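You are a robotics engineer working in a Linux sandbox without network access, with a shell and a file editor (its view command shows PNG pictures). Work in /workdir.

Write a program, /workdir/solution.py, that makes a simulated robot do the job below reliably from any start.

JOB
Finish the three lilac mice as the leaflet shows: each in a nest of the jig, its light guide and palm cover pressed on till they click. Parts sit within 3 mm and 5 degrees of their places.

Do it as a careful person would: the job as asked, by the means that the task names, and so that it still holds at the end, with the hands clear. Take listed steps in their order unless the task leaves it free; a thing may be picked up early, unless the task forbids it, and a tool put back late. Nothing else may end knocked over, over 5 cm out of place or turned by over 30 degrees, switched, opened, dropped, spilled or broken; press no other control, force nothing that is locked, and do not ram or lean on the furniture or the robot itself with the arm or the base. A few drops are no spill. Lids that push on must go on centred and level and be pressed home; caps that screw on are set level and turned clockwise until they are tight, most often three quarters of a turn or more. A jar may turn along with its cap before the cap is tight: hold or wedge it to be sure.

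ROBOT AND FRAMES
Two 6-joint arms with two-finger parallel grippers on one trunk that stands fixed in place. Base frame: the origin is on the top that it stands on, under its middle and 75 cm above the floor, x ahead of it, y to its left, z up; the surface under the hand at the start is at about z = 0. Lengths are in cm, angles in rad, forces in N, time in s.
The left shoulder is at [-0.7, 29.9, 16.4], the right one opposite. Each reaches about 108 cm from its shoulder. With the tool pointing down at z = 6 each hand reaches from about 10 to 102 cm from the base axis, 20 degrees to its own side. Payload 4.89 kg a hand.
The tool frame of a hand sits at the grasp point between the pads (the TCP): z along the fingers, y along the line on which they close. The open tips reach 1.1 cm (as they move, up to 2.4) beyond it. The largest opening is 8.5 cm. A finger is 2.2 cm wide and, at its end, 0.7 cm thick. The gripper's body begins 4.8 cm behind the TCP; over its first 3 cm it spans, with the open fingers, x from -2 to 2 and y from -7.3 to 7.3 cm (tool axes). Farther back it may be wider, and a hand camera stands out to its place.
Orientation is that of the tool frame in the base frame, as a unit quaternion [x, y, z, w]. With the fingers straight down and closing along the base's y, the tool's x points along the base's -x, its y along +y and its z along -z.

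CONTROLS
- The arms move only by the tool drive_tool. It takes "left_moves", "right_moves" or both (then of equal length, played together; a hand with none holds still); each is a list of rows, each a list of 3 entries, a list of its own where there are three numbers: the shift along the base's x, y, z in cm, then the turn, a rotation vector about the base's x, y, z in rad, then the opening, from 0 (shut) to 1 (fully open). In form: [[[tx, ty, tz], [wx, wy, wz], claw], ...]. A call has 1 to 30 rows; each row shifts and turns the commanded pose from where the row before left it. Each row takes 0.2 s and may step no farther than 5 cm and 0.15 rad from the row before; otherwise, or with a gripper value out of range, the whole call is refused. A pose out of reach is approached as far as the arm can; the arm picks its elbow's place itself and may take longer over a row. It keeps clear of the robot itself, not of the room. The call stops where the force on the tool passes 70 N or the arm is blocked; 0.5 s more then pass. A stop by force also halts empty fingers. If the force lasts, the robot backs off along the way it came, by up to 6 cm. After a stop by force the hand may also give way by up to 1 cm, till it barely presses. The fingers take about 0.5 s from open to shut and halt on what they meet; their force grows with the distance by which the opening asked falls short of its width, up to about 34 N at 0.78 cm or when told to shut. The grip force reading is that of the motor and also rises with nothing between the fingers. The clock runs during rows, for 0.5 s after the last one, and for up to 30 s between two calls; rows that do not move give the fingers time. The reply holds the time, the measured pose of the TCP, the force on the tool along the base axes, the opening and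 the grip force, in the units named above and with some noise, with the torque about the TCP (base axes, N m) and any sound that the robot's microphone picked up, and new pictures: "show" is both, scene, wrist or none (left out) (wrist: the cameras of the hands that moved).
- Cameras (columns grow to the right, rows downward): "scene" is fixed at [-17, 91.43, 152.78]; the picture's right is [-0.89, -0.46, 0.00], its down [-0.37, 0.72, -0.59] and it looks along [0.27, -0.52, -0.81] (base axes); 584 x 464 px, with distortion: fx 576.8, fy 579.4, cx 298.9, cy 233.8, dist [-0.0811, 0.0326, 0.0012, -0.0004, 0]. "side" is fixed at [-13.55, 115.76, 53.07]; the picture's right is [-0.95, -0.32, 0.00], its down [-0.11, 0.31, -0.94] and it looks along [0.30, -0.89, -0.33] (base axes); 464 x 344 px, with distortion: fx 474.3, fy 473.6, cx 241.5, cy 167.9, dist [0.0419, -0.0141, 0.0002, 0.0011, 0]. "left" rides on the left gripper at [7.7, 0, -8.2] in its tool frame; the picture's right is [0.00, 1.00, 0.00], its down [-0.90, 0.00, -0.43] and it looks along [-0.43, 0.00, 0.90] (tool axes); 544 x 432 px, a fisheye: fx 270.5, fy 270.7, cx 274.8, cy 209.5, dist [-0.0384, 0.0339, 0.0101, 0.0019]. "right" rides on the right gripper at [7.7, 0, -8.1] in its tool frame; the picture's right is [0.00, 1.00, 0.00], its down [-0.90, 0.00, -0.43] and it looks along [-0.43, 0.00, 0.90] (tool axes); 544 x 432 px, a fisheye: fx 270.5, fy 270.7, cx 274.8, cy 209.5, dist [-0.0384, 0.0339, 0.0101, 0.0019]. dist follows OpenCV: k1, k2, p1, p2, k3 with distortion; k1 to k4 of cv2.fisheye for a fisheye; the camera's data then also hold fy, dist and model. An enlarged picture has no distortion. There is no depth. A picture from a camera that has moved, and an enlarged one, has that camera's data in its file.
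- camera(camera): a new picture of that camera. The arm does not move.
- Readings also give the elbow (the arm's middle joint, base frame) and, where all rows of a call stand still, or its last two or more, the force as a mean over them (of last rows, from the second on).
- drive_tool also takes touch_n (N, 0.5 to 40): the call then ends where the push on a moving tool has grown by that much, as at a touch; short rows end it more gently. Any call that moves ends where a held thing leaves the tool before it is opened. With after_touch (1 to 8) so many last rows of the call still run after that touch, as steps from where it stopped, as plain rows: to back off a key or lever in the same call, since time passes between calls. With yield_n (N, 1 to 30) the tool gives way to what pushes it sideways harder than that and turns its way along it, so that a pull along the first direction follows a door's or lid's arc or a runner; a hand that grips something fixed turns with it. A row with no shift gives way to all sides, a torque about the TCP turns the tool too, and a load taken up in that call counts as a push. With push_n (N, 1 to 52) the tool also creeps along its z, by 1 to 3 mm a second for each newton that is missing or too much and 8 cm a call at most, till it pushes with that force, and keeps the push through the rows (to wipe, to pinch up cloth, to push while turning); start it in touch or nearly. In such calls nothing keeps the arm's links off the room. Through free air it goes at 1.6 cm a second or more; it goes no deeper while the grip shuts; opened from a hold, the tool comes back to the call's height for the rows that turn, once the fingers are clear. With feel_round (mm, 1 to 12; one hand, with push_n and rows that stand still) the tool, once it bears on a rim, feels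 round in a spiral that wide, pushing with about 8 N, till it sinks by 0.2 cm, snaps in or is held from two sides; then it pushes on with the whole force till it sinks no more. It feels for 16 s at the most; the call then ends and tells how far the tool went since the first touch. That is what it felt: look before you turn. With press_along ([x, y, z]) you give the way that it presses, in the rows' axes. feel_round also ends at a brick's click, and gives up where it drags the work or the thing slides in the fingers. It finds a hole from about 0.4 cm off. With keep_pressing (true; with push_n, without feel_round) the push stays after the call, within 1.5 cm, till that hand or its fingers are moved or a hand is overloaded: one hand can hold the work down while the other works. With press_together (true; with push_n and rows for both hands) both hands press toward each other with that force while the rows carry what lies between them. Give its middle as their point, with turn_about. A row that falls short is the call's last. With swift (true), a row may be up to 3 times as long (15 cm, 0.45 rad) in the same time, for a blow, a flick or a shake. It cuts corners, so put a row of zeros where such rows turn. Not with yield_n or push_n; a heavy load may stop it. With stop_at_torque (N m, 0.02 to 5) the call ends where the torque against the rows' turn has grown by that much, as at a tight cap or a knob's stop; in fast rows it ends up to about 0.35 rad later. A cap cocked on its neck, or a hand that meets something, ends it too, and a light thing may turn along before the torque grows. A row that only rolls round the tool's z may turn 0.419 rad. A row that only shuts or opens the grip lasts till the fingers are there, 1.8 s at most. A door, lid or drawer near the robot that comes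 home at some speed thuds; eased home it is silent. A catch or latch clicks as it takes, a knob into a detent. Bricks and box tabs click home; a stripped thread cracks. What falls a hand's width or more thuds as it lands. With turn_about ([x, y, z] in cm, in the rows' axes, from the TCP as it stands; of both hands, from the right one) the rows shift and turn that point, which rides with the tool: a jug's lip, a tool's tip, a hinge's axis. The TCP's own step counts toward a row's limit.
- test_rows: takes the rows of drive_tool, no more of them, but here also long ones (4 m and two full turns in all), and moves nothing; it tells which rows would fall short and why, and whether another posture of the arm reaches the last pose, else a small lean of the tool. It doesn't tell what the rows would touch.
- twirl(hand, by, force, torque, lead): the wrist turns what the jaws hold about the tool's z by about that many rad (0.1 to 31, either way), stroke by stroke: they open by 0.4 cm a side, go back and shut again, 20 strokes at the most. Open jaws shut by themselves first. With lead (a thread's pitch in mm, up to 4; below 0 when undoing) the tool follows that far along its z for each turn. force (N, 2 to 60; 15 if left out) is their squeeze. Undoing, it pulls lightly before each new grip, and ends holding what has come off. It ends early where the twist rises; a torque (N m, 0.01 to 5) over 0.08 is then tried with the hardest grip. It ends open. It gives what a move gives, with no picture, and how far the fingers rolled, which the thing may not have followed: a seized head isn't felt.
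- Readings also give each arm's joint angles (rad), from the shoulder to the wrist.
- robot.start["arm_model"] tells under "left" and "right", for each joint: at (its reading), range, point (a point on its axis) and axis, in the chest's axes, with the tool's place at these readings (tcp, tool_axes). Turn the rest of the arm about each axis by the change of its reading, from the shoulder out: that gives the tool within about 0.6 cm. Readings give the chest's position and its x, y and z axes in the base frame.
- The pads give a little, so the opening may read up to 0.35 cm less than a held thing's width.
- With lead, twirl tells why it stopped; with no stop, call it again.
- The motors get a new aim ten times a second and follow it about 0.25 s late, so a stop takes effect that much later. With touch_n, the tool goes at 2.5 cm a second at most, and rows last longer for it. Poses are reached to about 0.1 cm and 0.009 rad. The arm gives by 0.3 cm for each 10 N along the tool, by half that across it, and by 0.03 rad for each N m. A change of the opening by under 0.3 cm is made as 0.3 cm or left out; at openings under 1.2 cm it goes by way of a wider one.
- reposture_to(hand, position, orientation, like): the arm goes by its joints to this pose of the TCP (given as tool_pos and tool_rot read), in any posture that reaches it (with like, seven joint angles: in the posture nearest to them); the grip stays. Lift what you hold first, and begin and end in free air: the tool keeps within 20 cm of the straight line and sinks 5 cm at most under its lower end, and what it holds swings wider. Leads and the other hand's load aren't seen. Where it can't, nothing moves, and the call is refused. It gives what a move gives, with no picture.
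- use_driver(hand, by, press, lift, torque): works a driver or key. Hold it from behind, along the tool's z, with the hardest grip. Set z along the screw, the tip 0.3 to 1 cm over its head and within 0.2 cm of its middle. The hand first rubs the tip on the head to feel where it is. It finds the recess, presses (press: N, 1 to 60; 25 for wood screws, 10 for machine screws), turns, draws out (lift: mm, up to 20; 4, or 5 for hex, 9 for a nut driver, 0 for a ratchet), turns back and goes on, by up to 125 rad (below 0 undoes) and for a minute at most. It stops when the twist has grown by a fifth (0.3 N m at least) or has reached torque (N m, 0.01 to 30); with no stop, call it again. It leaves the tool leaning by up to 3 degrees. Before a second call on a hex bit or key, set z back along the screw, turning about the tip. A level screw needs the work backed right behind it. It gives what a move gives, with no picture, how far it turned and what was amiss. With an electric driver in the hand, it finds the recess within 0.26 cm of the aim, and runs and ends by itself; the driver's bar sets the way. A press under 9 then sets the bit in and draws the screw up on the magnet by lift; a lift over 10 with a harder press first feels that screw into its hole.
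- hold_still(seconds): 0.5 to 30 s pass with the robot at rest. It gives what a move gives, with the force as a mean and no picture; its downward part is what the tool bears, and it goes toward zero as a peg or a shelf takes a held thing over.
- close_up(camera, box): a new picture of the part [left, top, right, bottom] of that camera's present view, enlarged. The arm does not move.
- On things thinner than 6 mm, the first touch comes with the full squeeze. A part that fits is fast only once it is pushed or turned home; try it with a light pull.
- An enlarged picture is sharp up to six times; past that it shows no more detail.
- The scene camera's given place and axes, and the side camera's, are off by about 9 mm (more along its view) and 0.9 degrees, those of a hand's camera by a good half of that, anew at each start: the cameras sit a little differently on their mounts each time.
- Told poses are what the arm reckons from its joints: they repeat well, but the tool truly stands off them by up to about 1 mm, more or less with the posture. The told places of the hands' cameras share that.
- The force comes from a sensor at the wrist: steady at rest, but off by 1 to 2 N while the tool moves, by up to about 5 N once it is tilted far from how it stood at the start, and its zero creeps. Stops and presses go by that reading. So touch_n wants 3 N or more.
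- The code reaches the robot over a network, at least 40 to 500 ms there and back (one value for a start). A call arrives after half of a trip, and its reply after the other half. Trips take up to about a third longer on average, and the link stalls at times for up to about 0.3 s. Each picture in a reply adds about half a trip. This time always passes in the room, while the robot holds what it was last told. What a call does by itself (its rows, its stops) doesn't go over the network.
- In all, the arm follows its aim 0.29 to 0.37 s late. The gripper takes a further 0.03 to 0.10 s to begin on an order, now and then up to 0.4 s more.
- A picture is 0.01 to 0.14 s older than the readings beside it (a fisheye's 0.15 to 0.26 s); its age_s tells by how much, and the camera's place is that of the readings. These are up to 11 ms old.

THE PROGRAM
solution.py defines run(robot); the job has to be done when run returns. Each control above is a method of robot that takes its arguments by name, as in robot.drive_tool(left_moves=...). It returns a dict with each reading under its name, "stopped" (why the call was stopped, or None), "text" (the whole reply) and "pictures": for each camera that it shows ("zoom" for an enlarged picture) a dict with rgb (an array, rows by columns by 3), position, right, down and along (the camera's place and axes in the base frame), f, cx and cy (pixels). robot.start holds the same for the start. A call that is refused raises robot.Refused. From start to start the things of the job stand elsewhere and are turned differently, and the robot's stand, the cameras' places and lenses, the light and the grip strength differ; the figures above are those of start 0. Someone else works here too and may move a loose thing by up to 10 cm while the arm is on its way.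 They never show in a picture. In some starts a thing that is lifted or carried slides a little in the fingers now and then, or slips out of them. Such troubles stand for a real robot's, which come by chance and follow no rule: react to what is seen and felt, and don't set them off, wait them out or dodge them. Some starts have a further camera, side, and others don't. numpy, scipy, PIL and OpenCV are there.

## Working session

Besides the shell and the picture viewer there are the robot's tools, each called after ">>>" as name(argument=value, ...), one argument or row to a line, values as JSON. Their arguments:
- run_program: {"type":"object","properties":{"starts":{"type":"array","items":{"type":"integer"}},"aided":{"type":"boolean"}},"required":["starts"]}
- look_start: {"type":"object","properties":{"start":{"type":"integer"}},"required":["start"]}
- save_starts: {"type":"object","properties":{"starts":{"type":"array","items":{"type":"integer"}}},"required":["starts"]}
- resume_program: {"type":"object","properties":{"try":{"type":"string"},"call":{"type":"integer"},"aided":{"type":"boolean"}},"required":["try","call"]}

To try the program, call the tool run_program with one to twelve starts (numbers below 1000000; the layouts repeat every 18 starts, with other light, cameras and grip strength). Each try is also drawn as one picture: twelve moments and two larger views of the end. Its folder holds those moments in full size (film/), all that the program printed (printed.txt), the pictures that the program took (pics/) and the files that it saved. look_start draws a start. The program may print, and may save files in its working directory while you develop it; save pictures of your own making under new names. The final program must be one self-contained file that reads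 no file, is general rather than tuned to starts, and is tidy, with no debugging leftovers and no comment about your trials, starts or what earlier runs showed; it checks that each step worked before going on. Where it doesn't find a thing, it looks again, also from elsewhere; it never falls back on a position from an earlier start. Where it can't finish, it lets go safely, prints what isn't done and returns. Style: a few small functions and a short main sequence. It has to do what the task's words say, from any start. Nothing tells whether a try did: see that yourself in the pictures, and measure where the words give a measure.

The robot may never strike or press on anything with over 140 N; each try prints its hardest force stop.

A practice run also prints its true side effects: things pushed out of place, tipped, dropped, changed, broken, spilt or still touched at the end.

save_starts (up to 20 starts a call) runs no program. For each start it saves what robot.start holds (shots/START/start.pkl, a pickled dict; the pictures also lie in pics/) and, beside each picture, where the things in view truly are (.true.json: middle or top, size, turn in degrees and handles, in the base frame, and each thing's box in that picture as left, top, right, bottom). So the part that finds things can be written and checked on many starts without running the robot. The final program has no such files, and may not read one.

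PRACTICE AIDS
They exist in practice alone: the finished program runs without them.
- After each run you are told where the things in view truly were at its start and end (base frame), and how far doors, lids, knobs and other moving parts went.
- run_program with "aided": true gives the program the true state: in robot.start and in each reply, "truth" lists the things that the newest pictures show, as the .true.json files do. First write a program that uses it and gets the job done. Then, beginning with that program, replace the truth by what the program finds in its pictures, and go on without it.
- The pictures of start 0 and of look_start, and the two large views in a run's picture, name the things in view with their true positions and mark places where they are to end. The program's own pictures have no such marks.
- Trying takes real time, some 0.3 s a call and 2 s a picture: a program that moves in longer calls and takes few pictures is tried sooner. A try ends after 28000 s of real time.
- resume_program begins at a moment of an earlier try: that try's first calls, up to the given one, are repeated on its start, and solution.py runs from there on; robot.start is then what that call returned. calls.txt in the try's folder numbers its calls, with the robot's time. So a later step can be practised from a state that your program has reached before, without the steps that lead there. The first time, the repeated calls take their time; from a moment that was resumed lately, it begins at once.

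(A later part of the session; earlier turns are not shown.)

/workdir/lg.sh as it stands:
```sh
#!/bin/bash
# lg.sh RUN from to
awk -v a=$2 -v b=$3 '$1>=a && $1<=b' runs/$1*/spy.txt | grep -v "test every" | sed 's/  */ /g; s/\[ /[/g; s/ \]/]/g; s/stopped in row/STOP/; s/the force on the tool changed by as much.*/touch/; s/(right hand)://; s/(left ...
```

```bash
cd /workdir && ./lg.sh 031_start0 5 80 150
```

```text
5 M locate l guide #1 m=0.93 at [22.96 -8.56 1.77 -60.69] d [0.27 -0.13 -0.08 -17.02 2.95 -0.6] err [0.16 -0.06 1.57] -79.7 tilt 90
7 l 4 t 329.9 p [31.99, -8.06, 37.97] F [0.7, 0.2, -0.2] w 2.17 g 0.1 
8 l 21 t 335.1 p [22.27, -6.38, 11.25] F [1.0, -0.1, 0.0] w 2.17 g 0.2 
9 M take_hold l guide #2 m=0.96 at [22.73 -8.57 0.5 99.98] d [-1.24 -0.31 0.15 20.45 -2.41 -1.36] err [-0.07 -0.07 0.3] 81.0 tilt 90
10 l 5 t 337.7 p [21.92, -6.28, 6.13] F [0.6, 0.0, 0.2] w 2.17 g 0.1 
11 l 17 {'touch_n': 6} t 341.6 p [21.96, -6.3, 2.45] F [0.0, 0.0, 0.5] w 2.17 g 0.4 STOP 15  touch
12 M take_hold l guide #3 m=0.97 at [22.69 -8.57 0.45 119.24] d [-0.05 0.01 0.04 -0.38 -1.09 -1.02] err [-0.11 -0.07 0.25] 100.2 tilt 90
13 l 4 t 344.1 p [21.95, -6.3, 2.47] F [0.4, 0.6, 0.8] w 1.01 g 34.0 
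14 l 6 t 346.4 p [21.92, -6.29, 10.48] F [0.4, 0.0, -0.9] w 1.01 g 33.4 
15 M check_hold l guide #4 m=0.88 at [22.71 -8.52 8.27 164.91] d [-0.01 0.03 -0.04 0.53 -0.32 0.04] err [0.01 -0.02 0.07] 144.9 tilt 90
16 l 30 t 353.9 p [27.72, 1.5, 18.46] F [2.1, 0.3, 1.7] w 1.01 g 33.9 
17 M check_hold l guide #5 m=0.96 at [30.06 -0.07 16.86 90.28] d [-0.01 0.01 0. 0.36 -0.38 0.08] err [0.06 0.03 0.06] 0.3 tilt 45
18 r 27 t 361.0 p [46.05, -42.01, 37.99] F [-0.3, 0.3, 0.2] w 8.5 g 0.0 
19 r 4 t 363.2 p [46.05, -42.02, 37.99] F [-0.4, 0.1, 0.1] w 2.2 g 0.2 
20 r 22 t 368.6 p [30.03, -7.28, 24.02] F [1.5, 1.2, 1.1] w 2.2 g 0.1 
21 M take_hold r guide #6 m=0.62 at [30.08 -0.08 16.87 89.32] d [0. -0.02 0.02 -0.68 0.33 0.] err [-0.02 0.02 0.07] -0.7 tilt 45
22 r 4 t 372.7 p [30.03, -7.28, 24.02] F [1.5, 1.0, 0.6] w 0.0 g 27.2 
23 r 5 t 374.6 p [30.03, -3.28, 20.1] F [1.5, 1.7, 1.1] w 0.0 g 27.3 
24 r 19 {'touch_n': 3} t 378.4 p [30.1, -2.51, 19.3] F [1.5, 1.0, 1.7] w 0.0 g 23.8 STOP 14  touch
25 r 4 t 380.2 p [30.07, -3.24, 20.04] F [1.0, 1.4, 0.7] w 0.0 g 27.3 
26 r 4 t 382.2 p [30.07, -3.24, 20.04] F [1.3, 1.6, 0.7] w 2.2 g 0.0 
27 r 8 {'touch_n': 6} t 384.9 p [30.1, -2.24, 18.99] F [1.1, 1.1, 0.8] w 2.2 g 0.1 
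28 M take_hold r guide #7 m=0.76 at [30.07 -0.05 16.82 89.88] d [-0.02 0.01 0.06 0.4 0.34 -0.01] err [-0.03 -0.05 0.02] -1.1 tilt 45
29 r 4 t 388.6 p [30.05, -2.14, 18.98] F [1.2, 1.1, 0.8] w 2.2 g 0.0 
30 r 4 t 390.4 p [30.08, -2.24, 18.97] F [1.2, 1.4, 0.7] w 2.2 g 0.1 
31 r 4 t 392.2 p [30.08, -2.24, 18.97] F [1.2, 1.0, 0.7] w 2.2 g 0.1 
32 r 4 t 394.2 p [30.09, -2.23, 18.99] F [1.3, 1.5, 1.0] w 0.35 g 29.7 
33 l 4 t 396.2 p [27.74, 1.56, 18.4] F [2.0, 0.0, 1.7] w 2.2 g 0.0 
34 l 5 t 398.2 p [27.81, 5.1, 21.96] F [2.0, -0.4, 1.6] w 2.2 g 0.1 
35 l 8 t 400.8 p [27.76, 5.11, 37.99] F [1.8, 0.0, 1.3] w 2.2 g 0.1 
36 l 30 t 407.9 p [32.03, 39.38, 37.98] F [0.3, -0.3, -0.5] w 2.2 g 0.0 
37 l 10 t 410.9 p [46.03, 41.93, 37.99] F [0.3, 0.0, -0.1] w 2.2 g 0.0 
38 l 27 t 417.4 p [-13.95, 76.68, 37.99] F [0.7, 0.0, -0.4] w 2.2 g 0.0 
38 SAVED
39 r 27 t 423.8 p [38.86, -9.96, 12.57] F [-0.1, 0.3, 0.2] w 0.35 g 29.8 
40 r 10 {'touch_n': 8} t 426.8 p [38.69, -10.04, 9.37] F [0.2, 0.1, 0.6] w 0.35 g 29.0 
41 M check_hold r guide #8 m=0.62 at [38.68 -10.05 6.25 0.33] d [0. 0. 0. 0.17 -0.15 -0.2] err [0.08 -0.05 0.05] 0.3 tilt 1
42 M seated r mouse #9 m=0.84 at [37.8 -9.97 1.08 0.37] d [0.08 0.03 -0.04 0.38 -0.24 0.41] err [0.09 0.02 0.08] 0.4 tilt 0
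43 r 4 t 431.8 p [39.16, -10.07, 7.79] F [-0.4, 0.3, 0.3] w 0.35 g 29.4 
44 r 4 t 433.6 p [39.13, -10.03, 7.78] F [0.1, 0.1, 0.0] w 0.35 g 29.7 
45 r 4 t 435.4 p [39.13, -10.03, 7.78] F [-0.3, 0.2, 0.4] w 0.35 g 29.8 
46 r 4 t 437.2 p [38.99, -9.98, 7.78] F [-0.1, 0.0, 0.2] w 0.35 g 29.3 
47 r 4 t 439.0 p [38.91, -10.02, 7.76] F [-0.1, 0.2, 0.2] w 0.35 g 29.2 
48 r 4 t 440.9 p [38.91, -10.02, 7.76] F [-0.1, 0.1, 0.3] w 0.35 g 29.4 
49 r 4 t 442.7 p [38.75, -9.99, 7.77] F [0.1, 0.1, 0.0] w 0.35 g 29.9 
50 r 4 t 444.5 p [38.66, -10.01, 7.77] F [-0.1, 0.3, 0.1] w 0.35 g 30.0 
51 r 4 t 446.5 p [38.61, -9.97, 7.81] F [2.7, 0.0, 0.7] w 0.35 g 29.4 
52 r 7 {'touch_n': 5} t 448.1 p [38.65, -10.0, 7.35] F [1.0, 0.9, 1.4] w 0.35 g 29.3 STOP 4  touch
53 r 4 t 450.1 p [38.65, -10.0, 7.34] F [0.2, 0.7, 0.5] w 1.01 g 0.1 
54 r 5 t 452.1 p [38.55, -10.06, 12.34] F [0.0, 0.3, -0.1] w 1.01 g 0.1 
55 M seated r mouse #10 m=0.95 at [37.73 -9.98 1.09 0.57] d [0.02 0.02 -0.03 0.57 -0.31 0.33] err [0.12 0.01 0.09] -0.4 tilt 0
56 M seated r guide #11 m=0.97 at [38.8 -9.97 4.03 1.17] d [0.01 0.02 0.16 0.6 -0.16 -0.12] err [0.1 0.03 0.13] 0.2 tilt 0
57 r 4 t 455.3 p [38.55, -10.06, 12.33] F [-0.2, 0.2, -0.1] w 0.0 g 27.1 
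58 r 4 t 457.1 p [38.99, -10.01, 10.55] F [0.0, 0.3, 0.6] w 0.0 g 27.3 
59 r 4 t 459.0 p [39.01, -10.0, 8.19] F [0.2, 0.6, 0.5] w 0.0 g 27.8 
60 r 4 t 460.8 p [39.03, -9.98, 8.1] F [0.4, 0.4, 0.5] w 0.0 g 27.3 
61 r 4 t 462.6 p [38.92, -10.02, 8.19] F [0.3, 0.4, 0.6] w 0.0 g 27.2 
62 r 4 t 464.5 p [38.93, -10.0, 7.9] F [0.3, 0.5, 0.6] w 0.0 g 26.8 
63 r 4 t 466.3 p [38.93, -10.03, 7.7] F [0.0, 0.5, 0.5] w 0.0 g 27.7 
64 r 4 t 468.1 p [38.96, -10.01, 7.51] F [-0.1, 0.4, 3.6] w 0.0 g 27.5 
65 r 4 t 469.9 p [38.99, -10.0, 7.48] F [-0.7, -0.3, 8.1] w 0.0 g 27.0 
66 r 4 t 471.8 p [38.99, -10.02, 7.44] F [-2.4, -1.0, 13.3] w 0.0 g 27.7 
67 r 4 t 473.6 p [39.02, -9.97, 7.4] F [-1.5, -0.5, 18.7] w 0.0 g 24.5 
68 r 4 t 475.4 p [39.02, -10.0, 7.32] F [-2.1, -1.0, 24.1] w 0.0 g 27.5 heard: snap
69 r 4 t 477.2 p [38.94, -10.03, 10.41] F [0.0, 0.4, 0.2] w 0.0 g 27.4 
70 M seated r mouse #12 m=0.91 at [37.72 -9.97 1.09 0.51] d [0.01 0.04 -0.03 0.52 -0.27 0.37] err [0.11 0.02 0.09] 0.5 tilt 0
```

```bash
cd /workdir && ls && wc -l core.py arm.py steps.py && cat core.py
```

```text
__pycache__
arm.py
cal0.py
calt.py
cfit.py
core.py
core_v1.py
dev.py
devrun.py
exp1.py
exp2.py
gfit.py
hold.py
keep
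laid.py
lays.py
lg.sh
main.py
mfit.py
mice.pkl
mont.py
off.py
pics
runs
sh2.py
shots
show.py
solution.py
spy.py
start0
steps.py
steps_v1.py
t.py
t2.py
t3.py
t4.py
t5.py
t6.py
tray.pkl
v
vis.py
  311 core.py
  146 arm.py
  337 steps.py
  794 total
"""Put three mice into the jig, then press a light guide and a palm cover onto each.

Lengths are in cm and angles in degrees. A pose is a 4x4 matrix in the base frame.
A mouse's frame lies on its foot, with x towards its rear; its parts' frames are parallel to it.
A hand's frame lies at the TCP, with z away from the fingertips and the camera on the -x side.
"""
from contextlib import suppress
from types import SimpleNamespace

import cv2
import numpy as np
from numpy.linalg import inv, norm
from scipy.ndimage import gaussian_filter1d
from scipy.spatial.transform import Rotation


# ---------------------------------------------------------------- poses

def rigid(position, rotation):
    pose = np.eye(4)
    pose[:3, :3], pose[:3, 3] = rotation.as_matrix(), position
    return pose


def frame(x=0, y=0, z=0, yaw=0, pitch=0, roll=0):
    return rigid([x, y, z], Rotation.from_euler("ZYX", [yaw, pitch, roll], degrees=True))


def numbers(pose):
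    return np.r_[pose[:3, 3], Rotation.from_matrix(pose[:3, :3]).as_euler("ZYX", degrees=True)]


def place(pose, points):
    return np.asarray(points, float) @ pose[:3, :3].T + pose[:3, 3]


def turned(pose, yaw):
    """A pose turned on the spot, about the vertical."""
    return rigid(pose[:3, 3], Rotation.from_matrix((frame(yaw=yaw) @ pose)[:3, :3]))


def near(pose, other, distance, angle=180):
    gap = inv(other) @ pose
    return norm(gap[:3, 3]) < distance and np.degrees(Rotation.from_matrix(gap[:3, :3]).magnitude()) <= angle


# ---------------------------------------------------------------- what the things look like

def trace(points, step=0.25):
    """Cut a line into short segments. Seen from above, the stronger side of an edge is on its left."""
    points = np.asarray(points, float)
    cuts = [np.linspace(a, b, 1 + max(1, round(norm((b - a) / step)))) for a, b in zip(points, points[1:])]
    return np.concatenate([np.stack([cut[:-1], cut[1:]], 1) for cut in cuts])


def mirrored(*lines):
    segments = np.concatenate([trace(line) for line in lines])
    return np.concatenate([segments, segments[:, ::-1] * [1, -1, 1]])


def arch(x, half_width, top, bottom, power=0.8):
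    angle = np.linspace(0, np.pi, 25)
    across, up = np.sign(np.cos(angle)) * np.abs(np.cos(angle)) ** power, np.abs(np.sin(angle)) ** power
    return np.c_[np.full(25, x), half_width * across, bottom + (top - bottom) * up]


def outline(view, pose, cloud, step=0.2):
    """The silhouette of a convex shell, without the chords that span its openings."""
    corners = cloud[cv2.convexHull(np.float32(view.project(place(pose, cloud))), clockwise=True, returnPoints=False)[:, 0]]
    return np.concatenate([trace(pair, step) for pair in zip(corners, np.roll(corners, -1, 0)) if norm(pair[0] - pair[1]) < 1.6])


def patch(xs, ys, z):
    return np.array([(x, y, z) for x in xs for y in ys], float)


NEST_YS = (-10, 0, 10)
JIG_MARKS = np.concatenate([trace(np.array([(-4, -.39, 0), (-1.6, -.39, 0), (-1.6, .39, 0), (-4, .39, 0), (-4, -.39, 0)])[::-1]
                                  + (0, y, 0)) for y in NEST_YS])
STRIP_XS = [-5.3, -4.5, -3.5, -2.5, -1.5, -0.5, 0.1]
MOUSE_LIGHT = mirrored(
    np.c_[STRIP_XS, [.46, .49, .52, .53, .54, .52, .49], [2.27, 2.54, 2.86, 3.12, 3.37, 3.61, 3.71]],
    np.c_[np.full(6, .27), [.6, 1.25, 2, 2.5, 2.85, 3.05], [3.75, 3.82, 3.74, 3.58, 3.40, 3.20]],
    [(2.645 + .178 * np.cos(a), .946 + .178 * np.sin(a), 3.09) for a in np.linspace(0, 2 * np.pi, 9)])
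MOUSE_TINT = mirrored(
    np.c_[STRIP_XS, [1.07, 1.12, 1.16, 1.19, 1.19, 1.17, 1.16], [2.34, 2.61, 2.91, 3.18, 3.43, 3.65, 3.77]],
    [(-5.385, .35, 2.28), (-5.385, 1.05, 2.28)])
COVER_SHELL = np.concatenate([arch(*section) for section in [
    (-2.46, 3.28, 1.55, -.83), (-1.5, 3.30, 1.53, -.97), (-.5, 3.24, 1.33, -1.13), (.4, 2.94, .93, -1.27),
    (1.2, 2.48, .42, -1.39), (1.8, 1.88, -.15, -1.48), (2.2, 1.28, -.68, -1.54), (2.46, .5, -1.21, -1.55)]])
COVER_RIM = trace(arch(-2.46, 3.13, 1.40, -.83)[5:-5])
COVER_LOGO = mirrored([(-.33, -.29, 1.28), (-.73, -.02, 1.40)])
GUIDE_BAND = np.concatenate([arch(x, 3.25, 1.15, -1.15) for x in (-.2, .2)])
GUIDE_UNDERSIDE = mirrored(arch(0, 2.97, .41, -1.15, 1)[:12])


def jig_edges(view, pose):
    return [("light", JIG_MARKS)]


def mouse_edges(view, pose):
    return [("light", MOUSE_LIGHT), ("tint", MOUSE_TINT)]


def guide_edges(view, pose):
    eye, (starts, ends) = place(inv(pose), view.pose[:3, 3]), GUIDE_UNDERSIDE.swapaxes(0, 1)
    side = 1 if eye[0] > 0 else -1
    rim = np.where(np.cross(ends - starts, eye - starts)[:, 0] > 0, -.2, .2)
    underside = GUIDE_UNDERSIDE[:, ::-side] + rim[:, None, None] * [side, 0, 0]
    return [("tint", outline(view, pose, GUIDE_BAND, (.04, .3, .3)))] + [("tint", underside)] * int(abs(eye[0]) > 0.2)


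def cover_edges(view, pose):
    edges = [("tint", outline(view, pose, COVER_SHELL)), ("light", COVER_LOGO)]
    seen_from_front = place(inv(pose), view.pose[:3, 3])[0] < -4
    return edges + [("tint", COVER_RIM)] * int(seen_from_front)


# ---------------------------------------------------------------- pictures

def project(lens, camera, points):
    x, y, z = np.moveaxis(place(inv(camera), points), -1, 0)
    if lens.get("model") == "fisheye":
        angle = np.arctan2(np.hypot(x, y), z)
        gain = angle * np.polyval([*lens["dist"][::-1], 1], angle ** 2) / (np.hypot(x, y) + 1e-9)
    else:
        gain = 1 / np.maximum(z, 1e-3)
    return np.stack([lens["cx"] + lens["f"] * gain * x, lens["cy"] + lens.get("fy", lens["f"]) * gain * y], -1)


def camera_axes(picture):
    return Rotation.from_matrix(np.transpose([picture[key] for key in ("right", "down", "along")]))


class View:
    def __init__(self, picture, pose, balance):
        self.lens, self.pose = picture, pose
        self.rgb = cv2.GaussianBlur(np.float32(picture["rgb"] * balance), (0, 0), 0.8)
        red, green, blue = cv2.split(self.rgb)
        self.planes = {"light": (red + green + blue) / 3, "tint": (red + blue) / 2 - green}

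    def project(self, points, shift=np.eye(4)):
        return project(self.lens, self.pose @ shift, points)


def sample(image, pixels):
    return cv2.remap(image, np.float32(pixels), None, cv2.INTER_LINEAR, borderValue=(np.nan,) * 4)


def find_edges(view, shift, plane, segments, reach):
    """For each segment: the pixel of the best edge across it, and its normal in cm a pixel (NaN if there is none)."""
    ends = view.project(segments, shift)
    middle, along = ends.mean(1), ends[:, 1] - ends[:, 0]
    normal = along[:, ::-1] * [1, -1] / (norm(along, axis=1, keepdims=True) + 1e-9)
    scale = view.lens["f"] / norm(segments.mean(1) - view.pose[:3, 3], axis=1)
    half = int(reach * np.median(scale)) + 2
    steps = np.arange(-half - 5, half + 6)
    profile = sample(view.planes[plane], middle[:, None] + steps[:, None] * normal[:, None])
    slope = np.nan_to_num(gaussian_filter1d(profile, 1.2, order=1))[:, 5:-5]
    peak = 1 + np.argmax(slope[:, 1:-1] * (1 - 0.5 * (steps[6:-6] / half) ** 2), axis=1)
    before, top, after = np.take_along_axis(slope, peak[:, None] + [-1, 0, 1], 1).T
    offset = peak - half + np.clip((after - before) / np.maximum(2 * (2 * top - before - after), 1e-6), -1, 1)
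    scale[top < max(1.0, 0.25 * np.median(top))] = np.nan
    return middle + offset[:, None] * normal, normal / scale[:, None]


def fit(views, edges, pose, slack, start=(), reach=0.8):
    """Shift a pose (six slacks), and the camera's mount (six more), till the model's edges lie on the pictures' edges."""
    slack, state = (np.r_[values, np.zeros(12 - len(values))] for values in (slack, start))

    def unpack(state):
        return pose @ frame(*(state * slack)[:6]), frame(*(state * slack)[6:])

    def errors(state):
        now, shift = unpack(state)
        return np.concatenate([((view.project(place(now, points), shift) - pixels) * normals).sum(1)
                               for view, points, pixels, normals in matches])

    free = np.flatnonzero(slack)
    for reach in np.geomspace(reach, 0.1, 7):
        now, shift = unpack(state)
        matches = [(view, segments.mean(1), *find_edges(view, shift, plane, place(now, segments), reach))
                   for view in views for plane, segments in edges(view, now)]
        error = errors(state)
        jacobian = np.nan_to_num([errors(state + 1e-3 * np.eye(12)[i]) - error for i in free]) * 1e3
        error, step = np.nan_to_num(error), np.zeros(len(free))
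        for _ in range(4):
            weighted = jacobian / (0.07 ** 2 * (1 + ((error + step @ jacobian) / (0.3 * reach)) ** 2) ** 2)
            step = -np.linalg.solve(weighted @ jacobian.T + np.eye(len(free)), weighted @ error + state[free])
        state[free] += step
    now, shift = unpack(state)
    tolerance = max(0.04, 0.8 * norm(now[:3, 3] - views[0].pose[:3, 3]) / views[0].lens["f"])
    return SimpleNamespace(pose=now, shift=shift, state=state, match=np.mean(np.abs(errors(state)) < tolerance))


def best_fit(view, edges, pose, slack):
    """Fit from scattered starting points, till one of them matches well."""
    best = fit([view], edges, pose, slack)
    for start in np.random.default_rng(0).uniform(-2, 2, (30, 6)):
        if best.match > 0.82:
            break
        other = fit([view], edges, pose, slack, start)
        if other.match > best.match + 0.05:
            best = other
    return best


CELL = 0.25


def colour_map(view, colour, grid, z):
    """Which cells of the level plane at a height show a colour."""
    red, green, blue = cv2.split(sample(view.rgb, view.project(np.dstack([grid, np.full(grid.shape[:2], z)]))))
    light, tint = (red + green + blue) / 3, (red + blue) / 2 - green
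    rosy = (tint > 0.08 * light + 4) & (red > green)
    return {"lilac": rosy & (blue > 1.04 * red),
            "pink": cv2.dilate(np.uint8(rosy & (blue < 1.1 * red)), np.ones((2, 2))) > 0,
            "black": (light < 80) & (green < 1.3 * red + 8),
            "grey": (light > 70) & (np.abs(tint) < 0.07 * light) & (red < 1.05 * blue) & (blue < 1.4 * red),
            "mark": light < 0.72 * cv2.morphologyEx(np.nan_to_num(light), cv2.MORPH_CLOSE, np.ones((7, 7)))}[colour]


def search(view, kind, centre, span):
    """The poses round a point of the bench at which a kind's coloured patches show, the nearest first."""
    grid = np.stack(np.meshgrid(*[np.arange(c - span, c + span, CELL) for c in centre[:2]], indexing="ij"), -1)
    maps = [colour_map(view, colour, grid, points[0, 2]) == shows for colour, shows, points in kind.patches]
    cells, found = np.argwhere(maps[0]), []
    for yaw in kind.yaws:
        offsets = [np.int32(np.round(place(frame(yaw=yaw), points)[:, :2] / CELL)) for _, _, points in kind.patches]
        at, score = cells - offsets[0][0], np.ones(len(cells))
        for layer, offset in zip(maps, offsets):
            index = np.clip(at[:, None] + offset, 0, len(grid) - 1)
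            share = layer[index[..., 0], index[..., 1]].mean(1)
            at, score = at[share > 0.5], (score * share)[share > 0.5]
        found.append(np.c_[score, grid[0, 0] + at * CELL, np.full(len(at), yaw)][score > kind.score])
    found, poses = np.concatenate(found), []
    while len(found):
        best = found[found[:, 0].argmax()]
        around = norm(found[:, 1:3] - best[1:3], axis=1) < 4
        ties = found[around & (found[:, 0] > 0.97 * best[0]) & (np.abs(found[:, 3] - best[3]) < 25)].mean(0)
        poses.append(frame(*ties[1:3], 0, ties[3]) @ kind.rest)
        found = found[~around]
    return sorted(poses, key=lambda pose: norm(pose[:2, 3] - centre[:2]))


# ---------------------------------------------------------------- the kinds of things

def grip_at(x, z, tilt, reach, yaw):
    """The hand's pose that puts the middle of the fingertips at a point of a thing's middle plane."""
    return frame(x, 0, z, 0, tilt) @ frame(0, 0, reach, yaw)


def mouse_grips(yaw, *tilts):
    return [grip_at(max(1.3, 1.8 - 1.7 * lean), 0.95 + 0.45 * abs(lean), tilt, 1.75, yaw)
            for tilt, lean in zip(tilts, np.sin(np.radians(tilts)))]


def leaning(grips, angle):
    """The same grips with the hand leaning to either side, and a little higher."""
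    return [frame(z=1.2, roll=roll) @ frame(z=-1) @ grip for grip in grips for roll in (angle, -angle)]


def cover_grips(*tilts):
    return [frame(pitch=9) @ grip_at(-1.2, -1.15 + 1.1 * abs(lean), tilt, 1.85, yaw)
            for tilt, lean in zip(tilts, np.sin(np.radians(tilts))) for yaw in (0, 180)]


JIG = SimpleNamespace(
    name="jig", edges=jig_edges, rest=frame(z=1), radius=15, yaws=range(-20, 21, 2), score=0.6, nudges=[],
    patches=[("mark", True, patch([-2.8, -3.6, -2], NEST_YS, 1)), ("grey", True, patch([0, 3, 5], NEST_YS, 1)),
             ("grey", True, patch([-8.5, 8.5], range(-14, 15, 4), 1)), ("grey", False, patch([-11, 11], range(-14, 15, 4), 1))],
    lying=([1, 1, 1, 4, 0, 0], 0.4))
MOUSE = SimpleNamespace(
    name="mouse", edges=mouse_edges, rest=frame(), radius=8, yaws=range(0, 360, 8), score=0.4, nudges=[],
    patches=[("lilac", True, patch([-2, -.5, -1.2, -3, -4, -4.8], [-2.1, 2.1], 3)),
             ("black", True, patch([1.2, 2, 3, 4], [-1.8, 0, 1.8], 2.6)),
             ("lilac", False, patch([-4.5, -3.5, -2.5, -1.5, -.5], [-.5, .5], 3.1)),
             ("lilac", False, np.r_[patch([-5, -3, -1], [-4.2, 4.2], 2.3), patch([-7.3], [-2, 0, 2], 2.3)])],
    lying=([.6, .6, .5, 8, 5, 5], 0.58), in_hand=([.6, .3, .6, 3, 12, 5], 0.55), hovers=(5.5, 2.4),
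    grips=[mouse_grips(0, 0, 10, -10), mouse_grips(0, 20, -20)],
    steep=[mouse_grips(180, 0, -20, 20, -30, -35) + mouse_grips(0, 30, 40),
           leaning(mouse_grips(0, 0, 20, -20) + mouse_grips(180, 0, -20, 20), 10)],
    open=8.5, shut=0, width=(6.2, 6.9), supply=(5, 30), seat=frame(.65))
GUIDE = SimpleNamespace(
    name="light guide", edges=guide_edges, rest=frame(z=1.6), radius=5, yaws=range(-90, 90, 6), score=0.7, nudges=[],
    patches=[("pink", True, patch([0], [0, -.8, .8, -1.6, 1.6, -2.2, 2.2], 2.3)),
             ("pink", False, np.r_[patch([-1.8, 1.8], [-2, 0, 2], 2.3), patch([0], [-4.2, 4.2], 2.3)]),
             ("lilac", False, patch([-1, 1], [-2, 0, 2], 2.3))],
    lying=([.5, 1.3, .3, 8, 1, 1], 0.6), in_hand=([.05, .6, .15, 1, 1, 4], 0.42), hovers=(2.4,),
    grips=[[grip_at(0, .72, 0, 2.4, yaw) for yaw in (90, -90)]], steep=[],
    open=2.2, shut=0, width=(.15, .6), supply=(8, -24), seat=frame(1.07, 0, 2.77), button=(1.3, 0, 4.05))
FALLEN = SimpleNamespace(
    name="fallen light guide", edges=guide_edges, rest=frame(z=1.5, pitch=-90), radius=5, yaws=range(0, 360, 8), score=0.7,
    nudges=[frame(0, 0, 0, yaw, pitch) for yaw in (-30, 0, 30) for pitch in (-70, -35, 0, 35, 70)],
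    patches=[("pink", True, np.r_[patch([-.7], [0, -.8, .8], 1.5), patch([-.5], [-1.6, 1.6], 1.5),
                                  patch([-.1], [-2.3, 2.3], 1.5), patch([.4], [-2.8, 2.8], 1.5)]),
             ("pink", False, patch([.9, 1.6], [-1.3, 0, 1.3], 1.5)),
             ("pink", False, np.r_[patch([-2], [-2, 0, 2], 1.5), patch([-1], [-3.6, 3.6], 1.5)])],
    lying=([2, 1, 1, 15, 15, 8], 0.7), in_hand=([.1, .4, .4, 2, 2, 5], 0.5),
    grips=[[frame(0, 2.4 * side, 0, 0, 90) @ frame(0, 0, 2.2, 53 * side) for side in (1, -1)]],
    open=2.2, shut=0, width=(.6, 1.5))
COVER = SimpleNamespace(
    name="palm cover", edges=cover_edges, rest=frame(z=1.6, pitch=-9), radius=5, yaws=range(0, 360, 15), score=0.7,
    nudges=[frame(pitch=9) @ frame(yaw=yaw, pitch=-9) for yaw in range(40, 360, 40)],
    patches=[("lilac", True, patch([0, -1.6, -.8, .8, 1.5], [0, -.6, .6], 2.2)),
             ("lilac", True, patch([-1.8, -.8, .2], [-2.4, 2.4], 1.8)),
             ("lilac", False, np.r_[patch([-3.4], [-2, 0, 2], 1.6), patch([-1.5, .5], [-4.1, 4.1], 1.6),
                                    patch([2.6], [-2.7, 2.7], 1.6), patch([3.4], [0], 1.6)])],
    lying=([.6, .6, .5, 10, 5, 5], 0.7), in_hand=([.5, .1, .5, 2, 12, 2], 0.5), hovers=(2.4,),
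    grips=[cover_grips(0), cover_grips(10)], steep=[cover_grips(20, -15, 30, -30, 40)],
    open=7.5, shut=5.75, width=(5.6, 6.8), supply=(8, -33), seat=frame(3.88, 0, 2.43), button=(3.5, 0, 3.95))
```

```bash
cd /workdir && cat arm.py
```

```text
# ---------------------------------------------------------------- an arm

class Trouble(Exception):
    """A step did not work."""


LANE_X, CARRY_Z, HIGH_Z = 32, 10.5, 38
WRIST_LENGTH, WRIST_OFFSET = 27, 13.3
STILL = [0, 0, 0]


class Arm:
    def __init__(self, robot, side):
        self.robot, self.side, self.sign = robot, side, 1 if side == "left" else -1
        self.base = np.add(robot.start["chest position"], robot.start["arm_model"][side]["point"][0])[:2]
        self.clicked = False
        self.read(robot.start)
        self.lens = robot.start["pictures"][side]
        self.eye = inv(self.pose) @ rigid(self.pose[:3, 3], camera_axes(self.lens))
        self.mount = inv(self.pose @ self.eye) @ rigid(self.lens["position"], camera_axes(self.lens))
        self.balance, self.claw, self.parked = np.ones(3), 1.0, False
        self.jig = self.taken_at = None

    def read(self, reply):
        tool = rigid(reply[self.side + "_tool_pos"], Rotation.from_quat(reply[self.side + "_tool_rot"]))
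        self.pose = tool @ frame(pitch=180)
        self.force, self.width, self.squeeze = (np.array(reply[self.side + key]) for key in ("_ft_force", "_width", "_grasp_force"))
        self.clicked |= "snap" in reply.get("text", "")
        return reply

    def heading(self, at):
        """The yaw at which the last joint is in the middle of its range."""
        x, y = place(frame(*at), [0, 0, WRIST_LENGTH])[:2] - self.base
        return np.degrees(np.arctan2(y, x) + self.sign * np.arcsin(min(1, WRIST_OFFSET / np.hypot(x, y))))

    def unwound(self, pose):
        at = numbers(pose)
        at[3] -= 360 * round((at[3] - self.heading(at)) / 360)
        return at

    def route(self, start, goal):
        """Way points that keep long moves, and their turning, in the free lane between the robot and the leaflet."""
        start, goal = self.unwound(start), self.unwound(goal)
        if norm(goal[:2] - start[:2]) < 12 and abs(goal[3] - start[3]) < 45:
            return [goal]
        stops = [np.r_[x, at[1], max(at[2], CARRY_Z), at[3:]]
                 for at, x in ((start, start[0]), (start, LANE_X), (goal, LANE_X), (goal, goal[0]))]
        for at in stops[1:3]:
            at[3] = np.clip(at[3], self.heading(at) - 165, self.heading(at) + 165)
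        return stops + [goal]

    def rows(self, stops, shift=3.5, turn=7.5):
        track = [self.unwound(self.pose)]
        for stop in stops:
            gap = np.abs(stop - track[-1])
            count = int(np.ceil(max(norm(gap[:3]) / shift, gap[3:].sum() / turn, 1)))
            track += list(np.linspace(track[-1], stop, count + 1)[1:])
        poses = [frame(*at) for at in track]
        return [[(b - a)[:3, 3].tolist(), Rotation.from_matrix(b[:3, :3] @ a[:3, :3].T).as_rotvec().tolist(), self.claw]
                for a, b in zip(poses, poses[1:])]

    def reaches(self, *goals):
        stops = [stop for a, b in zip((self.pose,) + goals, goals) for stop in self.route(a, b)]
        for turn in (45, 90):
            rows = self.rows(stops, 100, turn)
            if len(rows) <= 30:
                break
        try:
            return "fall short" not in self.robot.test_rows(**{self.side + "_moves": rows})["text"]
        except self.robot.Refused:
            return False

    def drive(self, rows, **options):
        rows = rows + [[STILL, STILL, self.claw]] * 3
        for first in range(0, len(rows), 30):
            reply = self.read(self.robot.drive_tool(**{self.side + "_moves": rows[first:first + 30]}, **options))
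            if reply["stopped"]:
                break
        return reply

    def follow(self, stops):
        reply = self.drive(self.rows(stops))
        if reply["stopped"] or not near(self.pose, frame(*stops[-1]), 1, 5):
            raise Trouble(f"the {self.side} arm did not arrive: {reply['stopped'] or 'out of reach'}")

    def move(self, goal):
        self.follow(self.route(self.pose, goal))

    def settle(self, goal):
        for _ in range(3):
            self.move(goal)
            if near(self.pose, goal, 0.035):
                break

    def shift(self, by):
        return self.drive([[list(by), STILL, self.claw]])

    def touches(self, goal, force, step=0.3):
        """Go slowly to a pose; tell whether something was in the way."""
        return bool(self.drive(self.rows([self.unwound(goal)], step), touch_n=force)["stopped"])

    def grip(self, opening):
        self.claw = min(1.0, opening / 8.5)
        for _ in range(3):
            if not self.shift(STILL)["stopped"]:
                break

    def holds(self, kind):
        return self.squeeze > 1.5 and kind.width[0] < self.width < kind.width[1]

    def rise(self, height):
        at = self.unwound(self.pose)
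        at[2] = max(at[2], height)
        self.follow([at])

    def swing(self, angles):
        return [np.r_[self.base + 40 * np.array([np.cos(a), self.sign * np.sin(a)]), HIGH_Z, self.sign * np.degrees(a) / 2, 0, 0]
                for a in np.radians(angles)]

    def park(self):
        """Swing the arm round to its own side, where the other one has the whole table."""
        if not self.parked:
            self.rise(HIGH_Z)
            self.move(frame(*self.swing([0])[0]))
            self.follow(self.swing([40, 80, 120]))
            self.parked = True

    def unpark(self):
        if self.parked:
            self.follow(self.swing([80, 40, 0]))
            self.parked = False

    def look(self, centre=None, radius=None):
        """The whole picture of the hand's camera, or a close-up of what lies round a point."""
        if centre is None:
            picture = self.robot.camera(camera=self.side)["pictures"][self.side]
        else:
            camera = self.pose @ self.eye @ self.mount
            pixel = project(self.lens, camera, centre)
            half = max(46, self.lens["f"] * np.arctan2(radius, norm(centre - camera[:3, 3])))
            size = np.array(self.lens["rgb"].shape[1::-1]) - 1
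            box = np.r_[np.clip(pixel - half, 0, size - 92), np.clip(pixel + half, 92, size)]
            picture = self.robot.close_up(camera=self.side, box=[int(edge) for edge in box])["pictures"]["zoom"]
        return View(picture, rigid(self.pose[:3, 3], camera_axes(picture)) @ self.mount, self.balance)
```

```bash
cd /workdir && cat steps.py
```

```text
# ---------------------------------------------------------------- finding things

SURVEY_YS = range(-36, 63, 14)
PLATE_COLOUR = np.array([133, 140, 146])


def measure(arm, kind, guess, limits=None, nudges=()):
    """The pose of a thing near a guess, from a close-up."""
    slack, least_match = limits or kind.lying
    view = arm.look(guess[:3, 3], kind.radius)
    if nudges:
        fits = [fit([view], kind.edges, guess @ nudge, slack) for nudge in (frame(), *nudges)]
        guess = max(fits, key=lambda result: result.match).pose
    best = best_fit(view, kind.edges, guess, slack)
    if best.match < least_match or kind is FALLEN and best.pose[2, 2] > 0.96:
        raise Trouble(f"the {kind.name} is not where it was expected")
    return best.pose


def seated(arm, kind, seat):
    pose = measure(arm, kind, seat)
    if not near(pose, seat, 0.4, 4):
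        raise Trouble(f"the {kind.name} lies askew")
    return pose


def locate(arm, kinds, centre, taken=()):
    """The kind and pose of the thing nearest to a point and not at a taken place, looking from one place after another."""
    arm.grip(8.5)
    for y in sorted(SURVEY_YS, key=lambda y: abs(y - centre[1])):
        outlook = frame(LANE_X, y, HIGH_Z, 0, 12)
        if not arm.reaches(outlook):
            continue
        arm.move(outlook)
        view = arm.look(np.array([LANE_X, y, 0]), 22) if GUIDE in kinds else arm.look()
        for kind in kinds:
            guesses = [guess for guess in search(view, kind, centre, 60) if not any(near(guess, pose, 3) for pose in taken)]
            for guess in guesses[:4]:
                with suppress(Trouble):
                    return kind, measure(arm, kind, guess, nudges=kind.nudges)
    raise Trouble(f"no {kind.name} was found")


def calibrate(arm, jig):
    """Fit the camera's mount and colours, and the jig's pose as this arm reckons it, to pictures of the empty jig."""
    views, state, jig = [], (), frame(*jig[:2, 3], 0, numbers(jig)[3]) @ JIG.rest
    for y, height, yaw, pitch in [(0, 16, 0, 25), (0, 16, 0, -10), (-10, 5, 0, 0), (10, 5, 0, 0), (0, 5, 90, 0), (0, 5, -90, 0)]:
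        mark = jig @ frame(-2.8, y)
        outlook = mark @ frame(0, 0, 0, yaw, pitch) @ frame(z=height)
        if arm.reaches(outlook):
            arm.move(outlook)
            views.append(arm.look(mark[:3, 3], 13 if height > 10 else 3))
            result = fit(views, jig_edges, jig, [1, 1, .15, 3, .2, .2] + [.6] * 6, state, reach=1.2)
            state = result.state
    if len(views) < 4 or result.match < 0.3:
        raise Trouble("the jig's marks could not be measured")
    arm.jig, arm.mount = result.pose, arm.mount @ result.shift
    plate = place(arm.jig, patch(range(-6, 7, 2), range(-12, 13, 2), 0))[None]
    colour = np.nanmedian(np.hstack([sample(view.rgb, view.project(plate, result.shift)) for view in views[:2]]), axis=(0, 1))
    arm.balance = arm.balance * PLATE_COLOUR / colour


class Bench:
    """The two arms, of which one works while the other is parked."""

    def __init__(self, robot):
        self.arm, self.spare = Arm(robot, "right"), Arm(robot, "left")
        self.vacated, self.mice, self.tried = {}, {}, []

    def swap(self):
        self.arm.park()
        self.arm, self.spare = self.spare, self.arm
        self.arm.unpark()

    def set_up(self):
        self.arm.rise(HIGH_Z)
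        self.spare.park()
        _, jig = locate(self.arm, [JIG], np.array([LANE_X, 6]))
        calibrate(self.arm, jig)
        self.swap()
        calibrate(self.arm, self.spare.jig)

    def nest(self, y):
        return self.arm.jig @ frame(y=y) @ MOUSE.seat

    def seat(self, kind, y):
        return self.nest(y) if kind is MOUSE else self.nest(y) @ kind.seat

    def check_mouse(self, y):
        self.mice[y] = inv(self.arm.jig) @ seated(self.arm, MOUSE, self.nest(y))

    def mouse(self, y):
        """The pose of the mouse in a nest; as it was last seen, if a part hides it now."""
        with suppress(Trouble):
            self.check_mouse(y)
        return self.arm.jig @ self.mice[y]


# ---------------------------------------------------------------- picking up and setting down

def choose_grip(bench, tiers, pose, goals):
    """A grip with which the working arm, or else the other, reaches both a thing and one of its goals."""
    def drawbacks(grip):
        camera_outwards = place(pose @ grip, [-8, 0, 0])[0] > pose[0, 3] + 3
        return sum(near(pose @ grip, other, 0.6, 5) for other in bench.tried), camera_outwards

    for tier in tiers:
        for swap in (False, True):
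            if swap:
                bench.swap()
            for grip in sorted(tier, key=drawbacks):
                for goal in sorted(goals, key=lambda goal: (goal @ grip)[0, 2]):
                    if (pose @ grip)[2, 2] > 0.7 and bench.arm.reaches(pose @ grip @ frame(z=7), pose @ grip, goal @ grip):
                        bench.tried.append(pose @ grip)
                        return grip, goal
    return None, None


def feel_height(arm, guide, grip):
    """Correct a guide's height by touching its top, of which the fingers may take only 4 mm."""
    contact = guide @ grip @ frame(z=.43)
    arm.grip(0)
    arm.move(contact @ frame(z=1))
    if not arm.touches(contact @ frame(z=-.6), 3, 0.1):
        raise Trouble("the light guide is not where it was expected")
    guide = guide @ frame(z=(inv(contact) @ arm.pose)[2, 3])
    arm.move(arm.pose @ frame(z=1))
    arm.grip(GUIDE.open)
    return guide


def plumb(guide, grip):
    """The grip at the same spot of a fallen guide with the fingers vertical and a little deeper."""
    spot = numbers(guide @ grip @ frame(z=-2.2))
    return inv(guide) @ frame(*spot[:4]) @ frame(z=1.75)


def take_hold(arm, kind, pose, grip):
    aim = plumb if kind is FALLEN else lambda pose, grip: grip
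    arm.grip(kind.open)
    arm.move(pose @ aim(pose, grip) @ frame(z=7))
    pose = measure(arm, kind, pose)
    grip = aim(pose, grip)
    if kind is GUIDE:
        pose = feel_height(arm, pose, grip)
    else:
        arm.move(pose @ grip @ frame(z=4))
    blocked = arm.touches(pose @ grip, 6)
    if not near(arm.pose @ inv(grip), measure(arm, kind, pose), 0.7):
        raise Trouble(f"the {kind.name} is not between the fingers")
    if not blocked:
        arm.settle(pose @ grip)
    arm.grip(kind.shut)
    if not arm.holds(kind):
        raise Trouble(f"the {kind.name} was not gripped")
    arm.taken_at, arm.clicked = arm.pose, False


def pick_up(arm, kind, pose, grip):
    """Take hold of a thing and lift it; returns its pose in the hand."""
    take_hold(arm, kind, pose, grip)
    arm.rise(CARRY_Z)
    return inv(grip)


def check_hold(arm, kind, held):
    """The pose of a thing in the hand, which changes when it slides."""
    if not arm.holds(kind):
        raise Trouble(f"the {kind.name} has slipped out")
    return inv(arm.pose) @ measure(arm, kind, arm.pose @ held, kind.in_hand)


def hover(arm, kind, held, goal):
    """Bring a held thing to just over its goal; returns its pose in the hand."""
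    arm.move(frame(z=5.5) @ goal @ inv(held))
    for height in kind.hovers:
        arm.touches(frame(z=height) @ goal @ inv(held), 8, 0.5)
        held = check_hold(arm, kind, held)
    return held


def release(arm, opening):
    arm.grip(opening)
    arm.taken_at = None
    arm.move(arm.pose @ frame(z=5))


def set_down(arm, kind, held, goal):
    arm.settle(frame(z=1.2) @ goal @ inv(held))
    arm.touches(frame(z=-.3) @ goal @ inv(held), 5)
    release(arm, min(kind.open, 7.8))


def let_go(arm):
    """Put back what the hand still holds, and lift it clear."""
    if arm.taken_at is not None and arm.squeeze > 1.5 and arm.width > 0.15:
        with suppress(Trouble):
            arm.rise(CARRY_Z)
            arm.move(frame(z=4) @ arm.taken_at)
            arm.touches(arm.taken_at, 4)
    arm.grip(arm.width + 1.2)
    arm.taken_at = None
    arm.rise(CARRY_Z)


def fetch(bench, kind, pose, goal):
    """Pick a thing up. One that lies too awkwardly to go straight to its goal is first shifted to a vacated place."""
    grip, _ = choose_grip(bench, kind.grips, pose, [goal])
    spot = bench.vacated.setdefault(kind.name, pose)
    if grip is None:
        grip, spot = choose_grip(bench, kind.steep, pose, [spot, turned(spot, 180)])
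        if grip is not None:
            held = pick_up(bench.arm, kind, pose, grip)
            set_down(bench.arm, kind, hover(bench.arm, kind, held, spot), spot)
            pose, (grip, _) = spot, choose_grip(bench, kind.grips, spot, [goal])
    if grip is None:
        raise Trouble(f"the {kind.name} is out of reach")
    return pick_up(bench.arm, kind, pose, grip)


def rescue(bench, pose):
    """Lift a fallen guide by its shoulder and pass it to the other hand, which takes it by its faces."""
    grip, _ = choose_grip(bench, FALLEN.grips, pose, [pose])
    if grip is None:
        raise Trouble("the fallen light guide is out of reach")
    giver, taker = bench.arm, bench.spare
    held = check_hold(giver, FALLEN, pick_up(giver, FALLEN, pose, grip))
    giver.move(frame(30, 0, 17, 90 * giver.sign, -45) @ inv(held))
    pose = giver.pose @ check_hold(giver, FALLEN, held)
    grip = max(GUIDE.grips[0], key=lambda grip: (pose @ grip)[0, 0])
    taker.unpark()
    take_hold(taker, GUIDE, pose, grip)
    release(giver, FALLEN.open)
    bench.swap()
    return inv(grip)


# ---------------------------------------------------------------- putting together

def lay_guide(arm, mouse, held):
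    """Bring the guide up against the wall of its groove, and lower it along that till a finger rests on the wall."""
    forward, lowest = -mouse[:3, 0], mouse[2, 3] + 6.25
    for _ in range(5):
        arm.settle(mouse @ frame(.25, 0, .8) @ GUIDE.seat @ inv(held))
        free = arm.force
        for _ in range(10):
            arm.shift(0.08 * forward)
            if (free - arm.force) @ forward > 1.2:
                break
        rests = arm.touches(frame(z=-1) @ arm.pose, 5)
        if not arm.holds(GUIDE):
            break
        if rests and arm.pose[2, 3] < lowest + 0.1:
            return release(arm, 1.0)
    raise Trouble("the light guide does not go into its groove")


def lay_cover(arm, mouse, held):
    """Lower the cover just behind the guide."""
    goal = mouse @ frame(.07) @ COVER.seat @ inv(held)
    arm.settle(frame(z=1.2) @ goal)
    arm.touches(frame(z=.1) @ goal, 4, 0.15)
    arm.settle(frame(z=arm.pose[2, 3] - goal[2, 3]) @ goal)
    release(arm, 7.5)


def press_home(arm, kind, mouse):
    """Press on a part with shut fingers, harder and harder, till it clicks."""
    yaw = 0 if kind is COVER else 90 * np.sign(numbers(inv(mouse) @ arm.pose)[3])
    contact = mouse @ frame(*kind.button, yaw) @ frame(z=2.4)
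    arm.grip(0)
    arm.move(frame(z=3) @ contact)
    arm.settle(frame(z=.6) @ contact)
    free = arm.force[2]
    for _ in range(14):
        if arm.clicked or arm.force[2] - free > 48:
            break
        arm.shift([0, 0, -.25])
    arm.shift([0, 0, 4])
    if not arm.clicked:
        raise Trouble(f"the {kind.name} did not click")


def assemble(bench, kind, held, y):
    """Put a held mouse into a nest, or a held part onto the mouse in that nest."""
    arm = bench.arm
    held = hover(arm, kind, held, bench.seat(kind, y))
    if kind is MOUSE:
        set_down(arm, kind, held, bench.nest(y))
        return bench.check_mouse(y)
    (lay_guide if kind is GUIDE else lay_cover)(arm, bench.mouse(y), held)
    mouse = bench.mouse(y)
    seated(arm, kind, mouse @ kind.seat)
    press_home(arm, kind, mouse)
    bench.mouse(y)


def find_again(bench, kind, y):
    """After a mishap: look for the thing at its seat, and then round about."""
    arm, seat = bench.arm, bench.seat(kind, y)
    arm.grip(8.5)
    with suppress(Trouble):
        arm.move(seat @ kind.grips[0][0] @ frame(z=7))
        return kind, measure(arm, kind, seat)
    kinds = [FALLEN, GUIDE] if kind is GUIDE else [kind]
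    return locate(arm, kinds, seat[:2, 3], [bench.seat(kind, other) for other in NEST_YS if other < y])


def install(bench, kind, y):
    for attempt in range(6):
        try:
            if attempt:
                found, pose = find_again(bench, kind, y)
            else:
                found, pose = locate(bench.arm, [kind], bench.arm.jig[:2, 3] + kind.supply, [bench.seat(kind, other) for other in NEST_YS])
            held = rescue(bench, pose) if found is FALLEN else fetch(bench, kind, pose, bench.seat(kind, y))
            return assemble(bench, kind, held, y)
        except Trouble as trouble:
            print(f"Trying again: {trouble}.")
            let_go(bench.arm)
    raise Trouble(f"the {kind.name} could not be fitted")


def run(robot):
    bench, to_do = Bench(robot), [(kind, y) for kind in (MOUSE, GUIDE, COVER) for y in NEST_YS]
    try:
        bench.set_up()
        while to_do:
            install(bench, *to_do[0])
            to_do.pop(0)
    except (Trouble, robot.Refused) as trouble:
        print(f"Stopped: {trouble}. Not done:", ", ".join(f"{kind.name} {NEST_YS.index(y) + 1}" for kind, y in to_do))
    with suppress(Trouble, robot.Refused):
        let_go(bench.arm)
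        bench.arm.rise(HIGH_Z)
```

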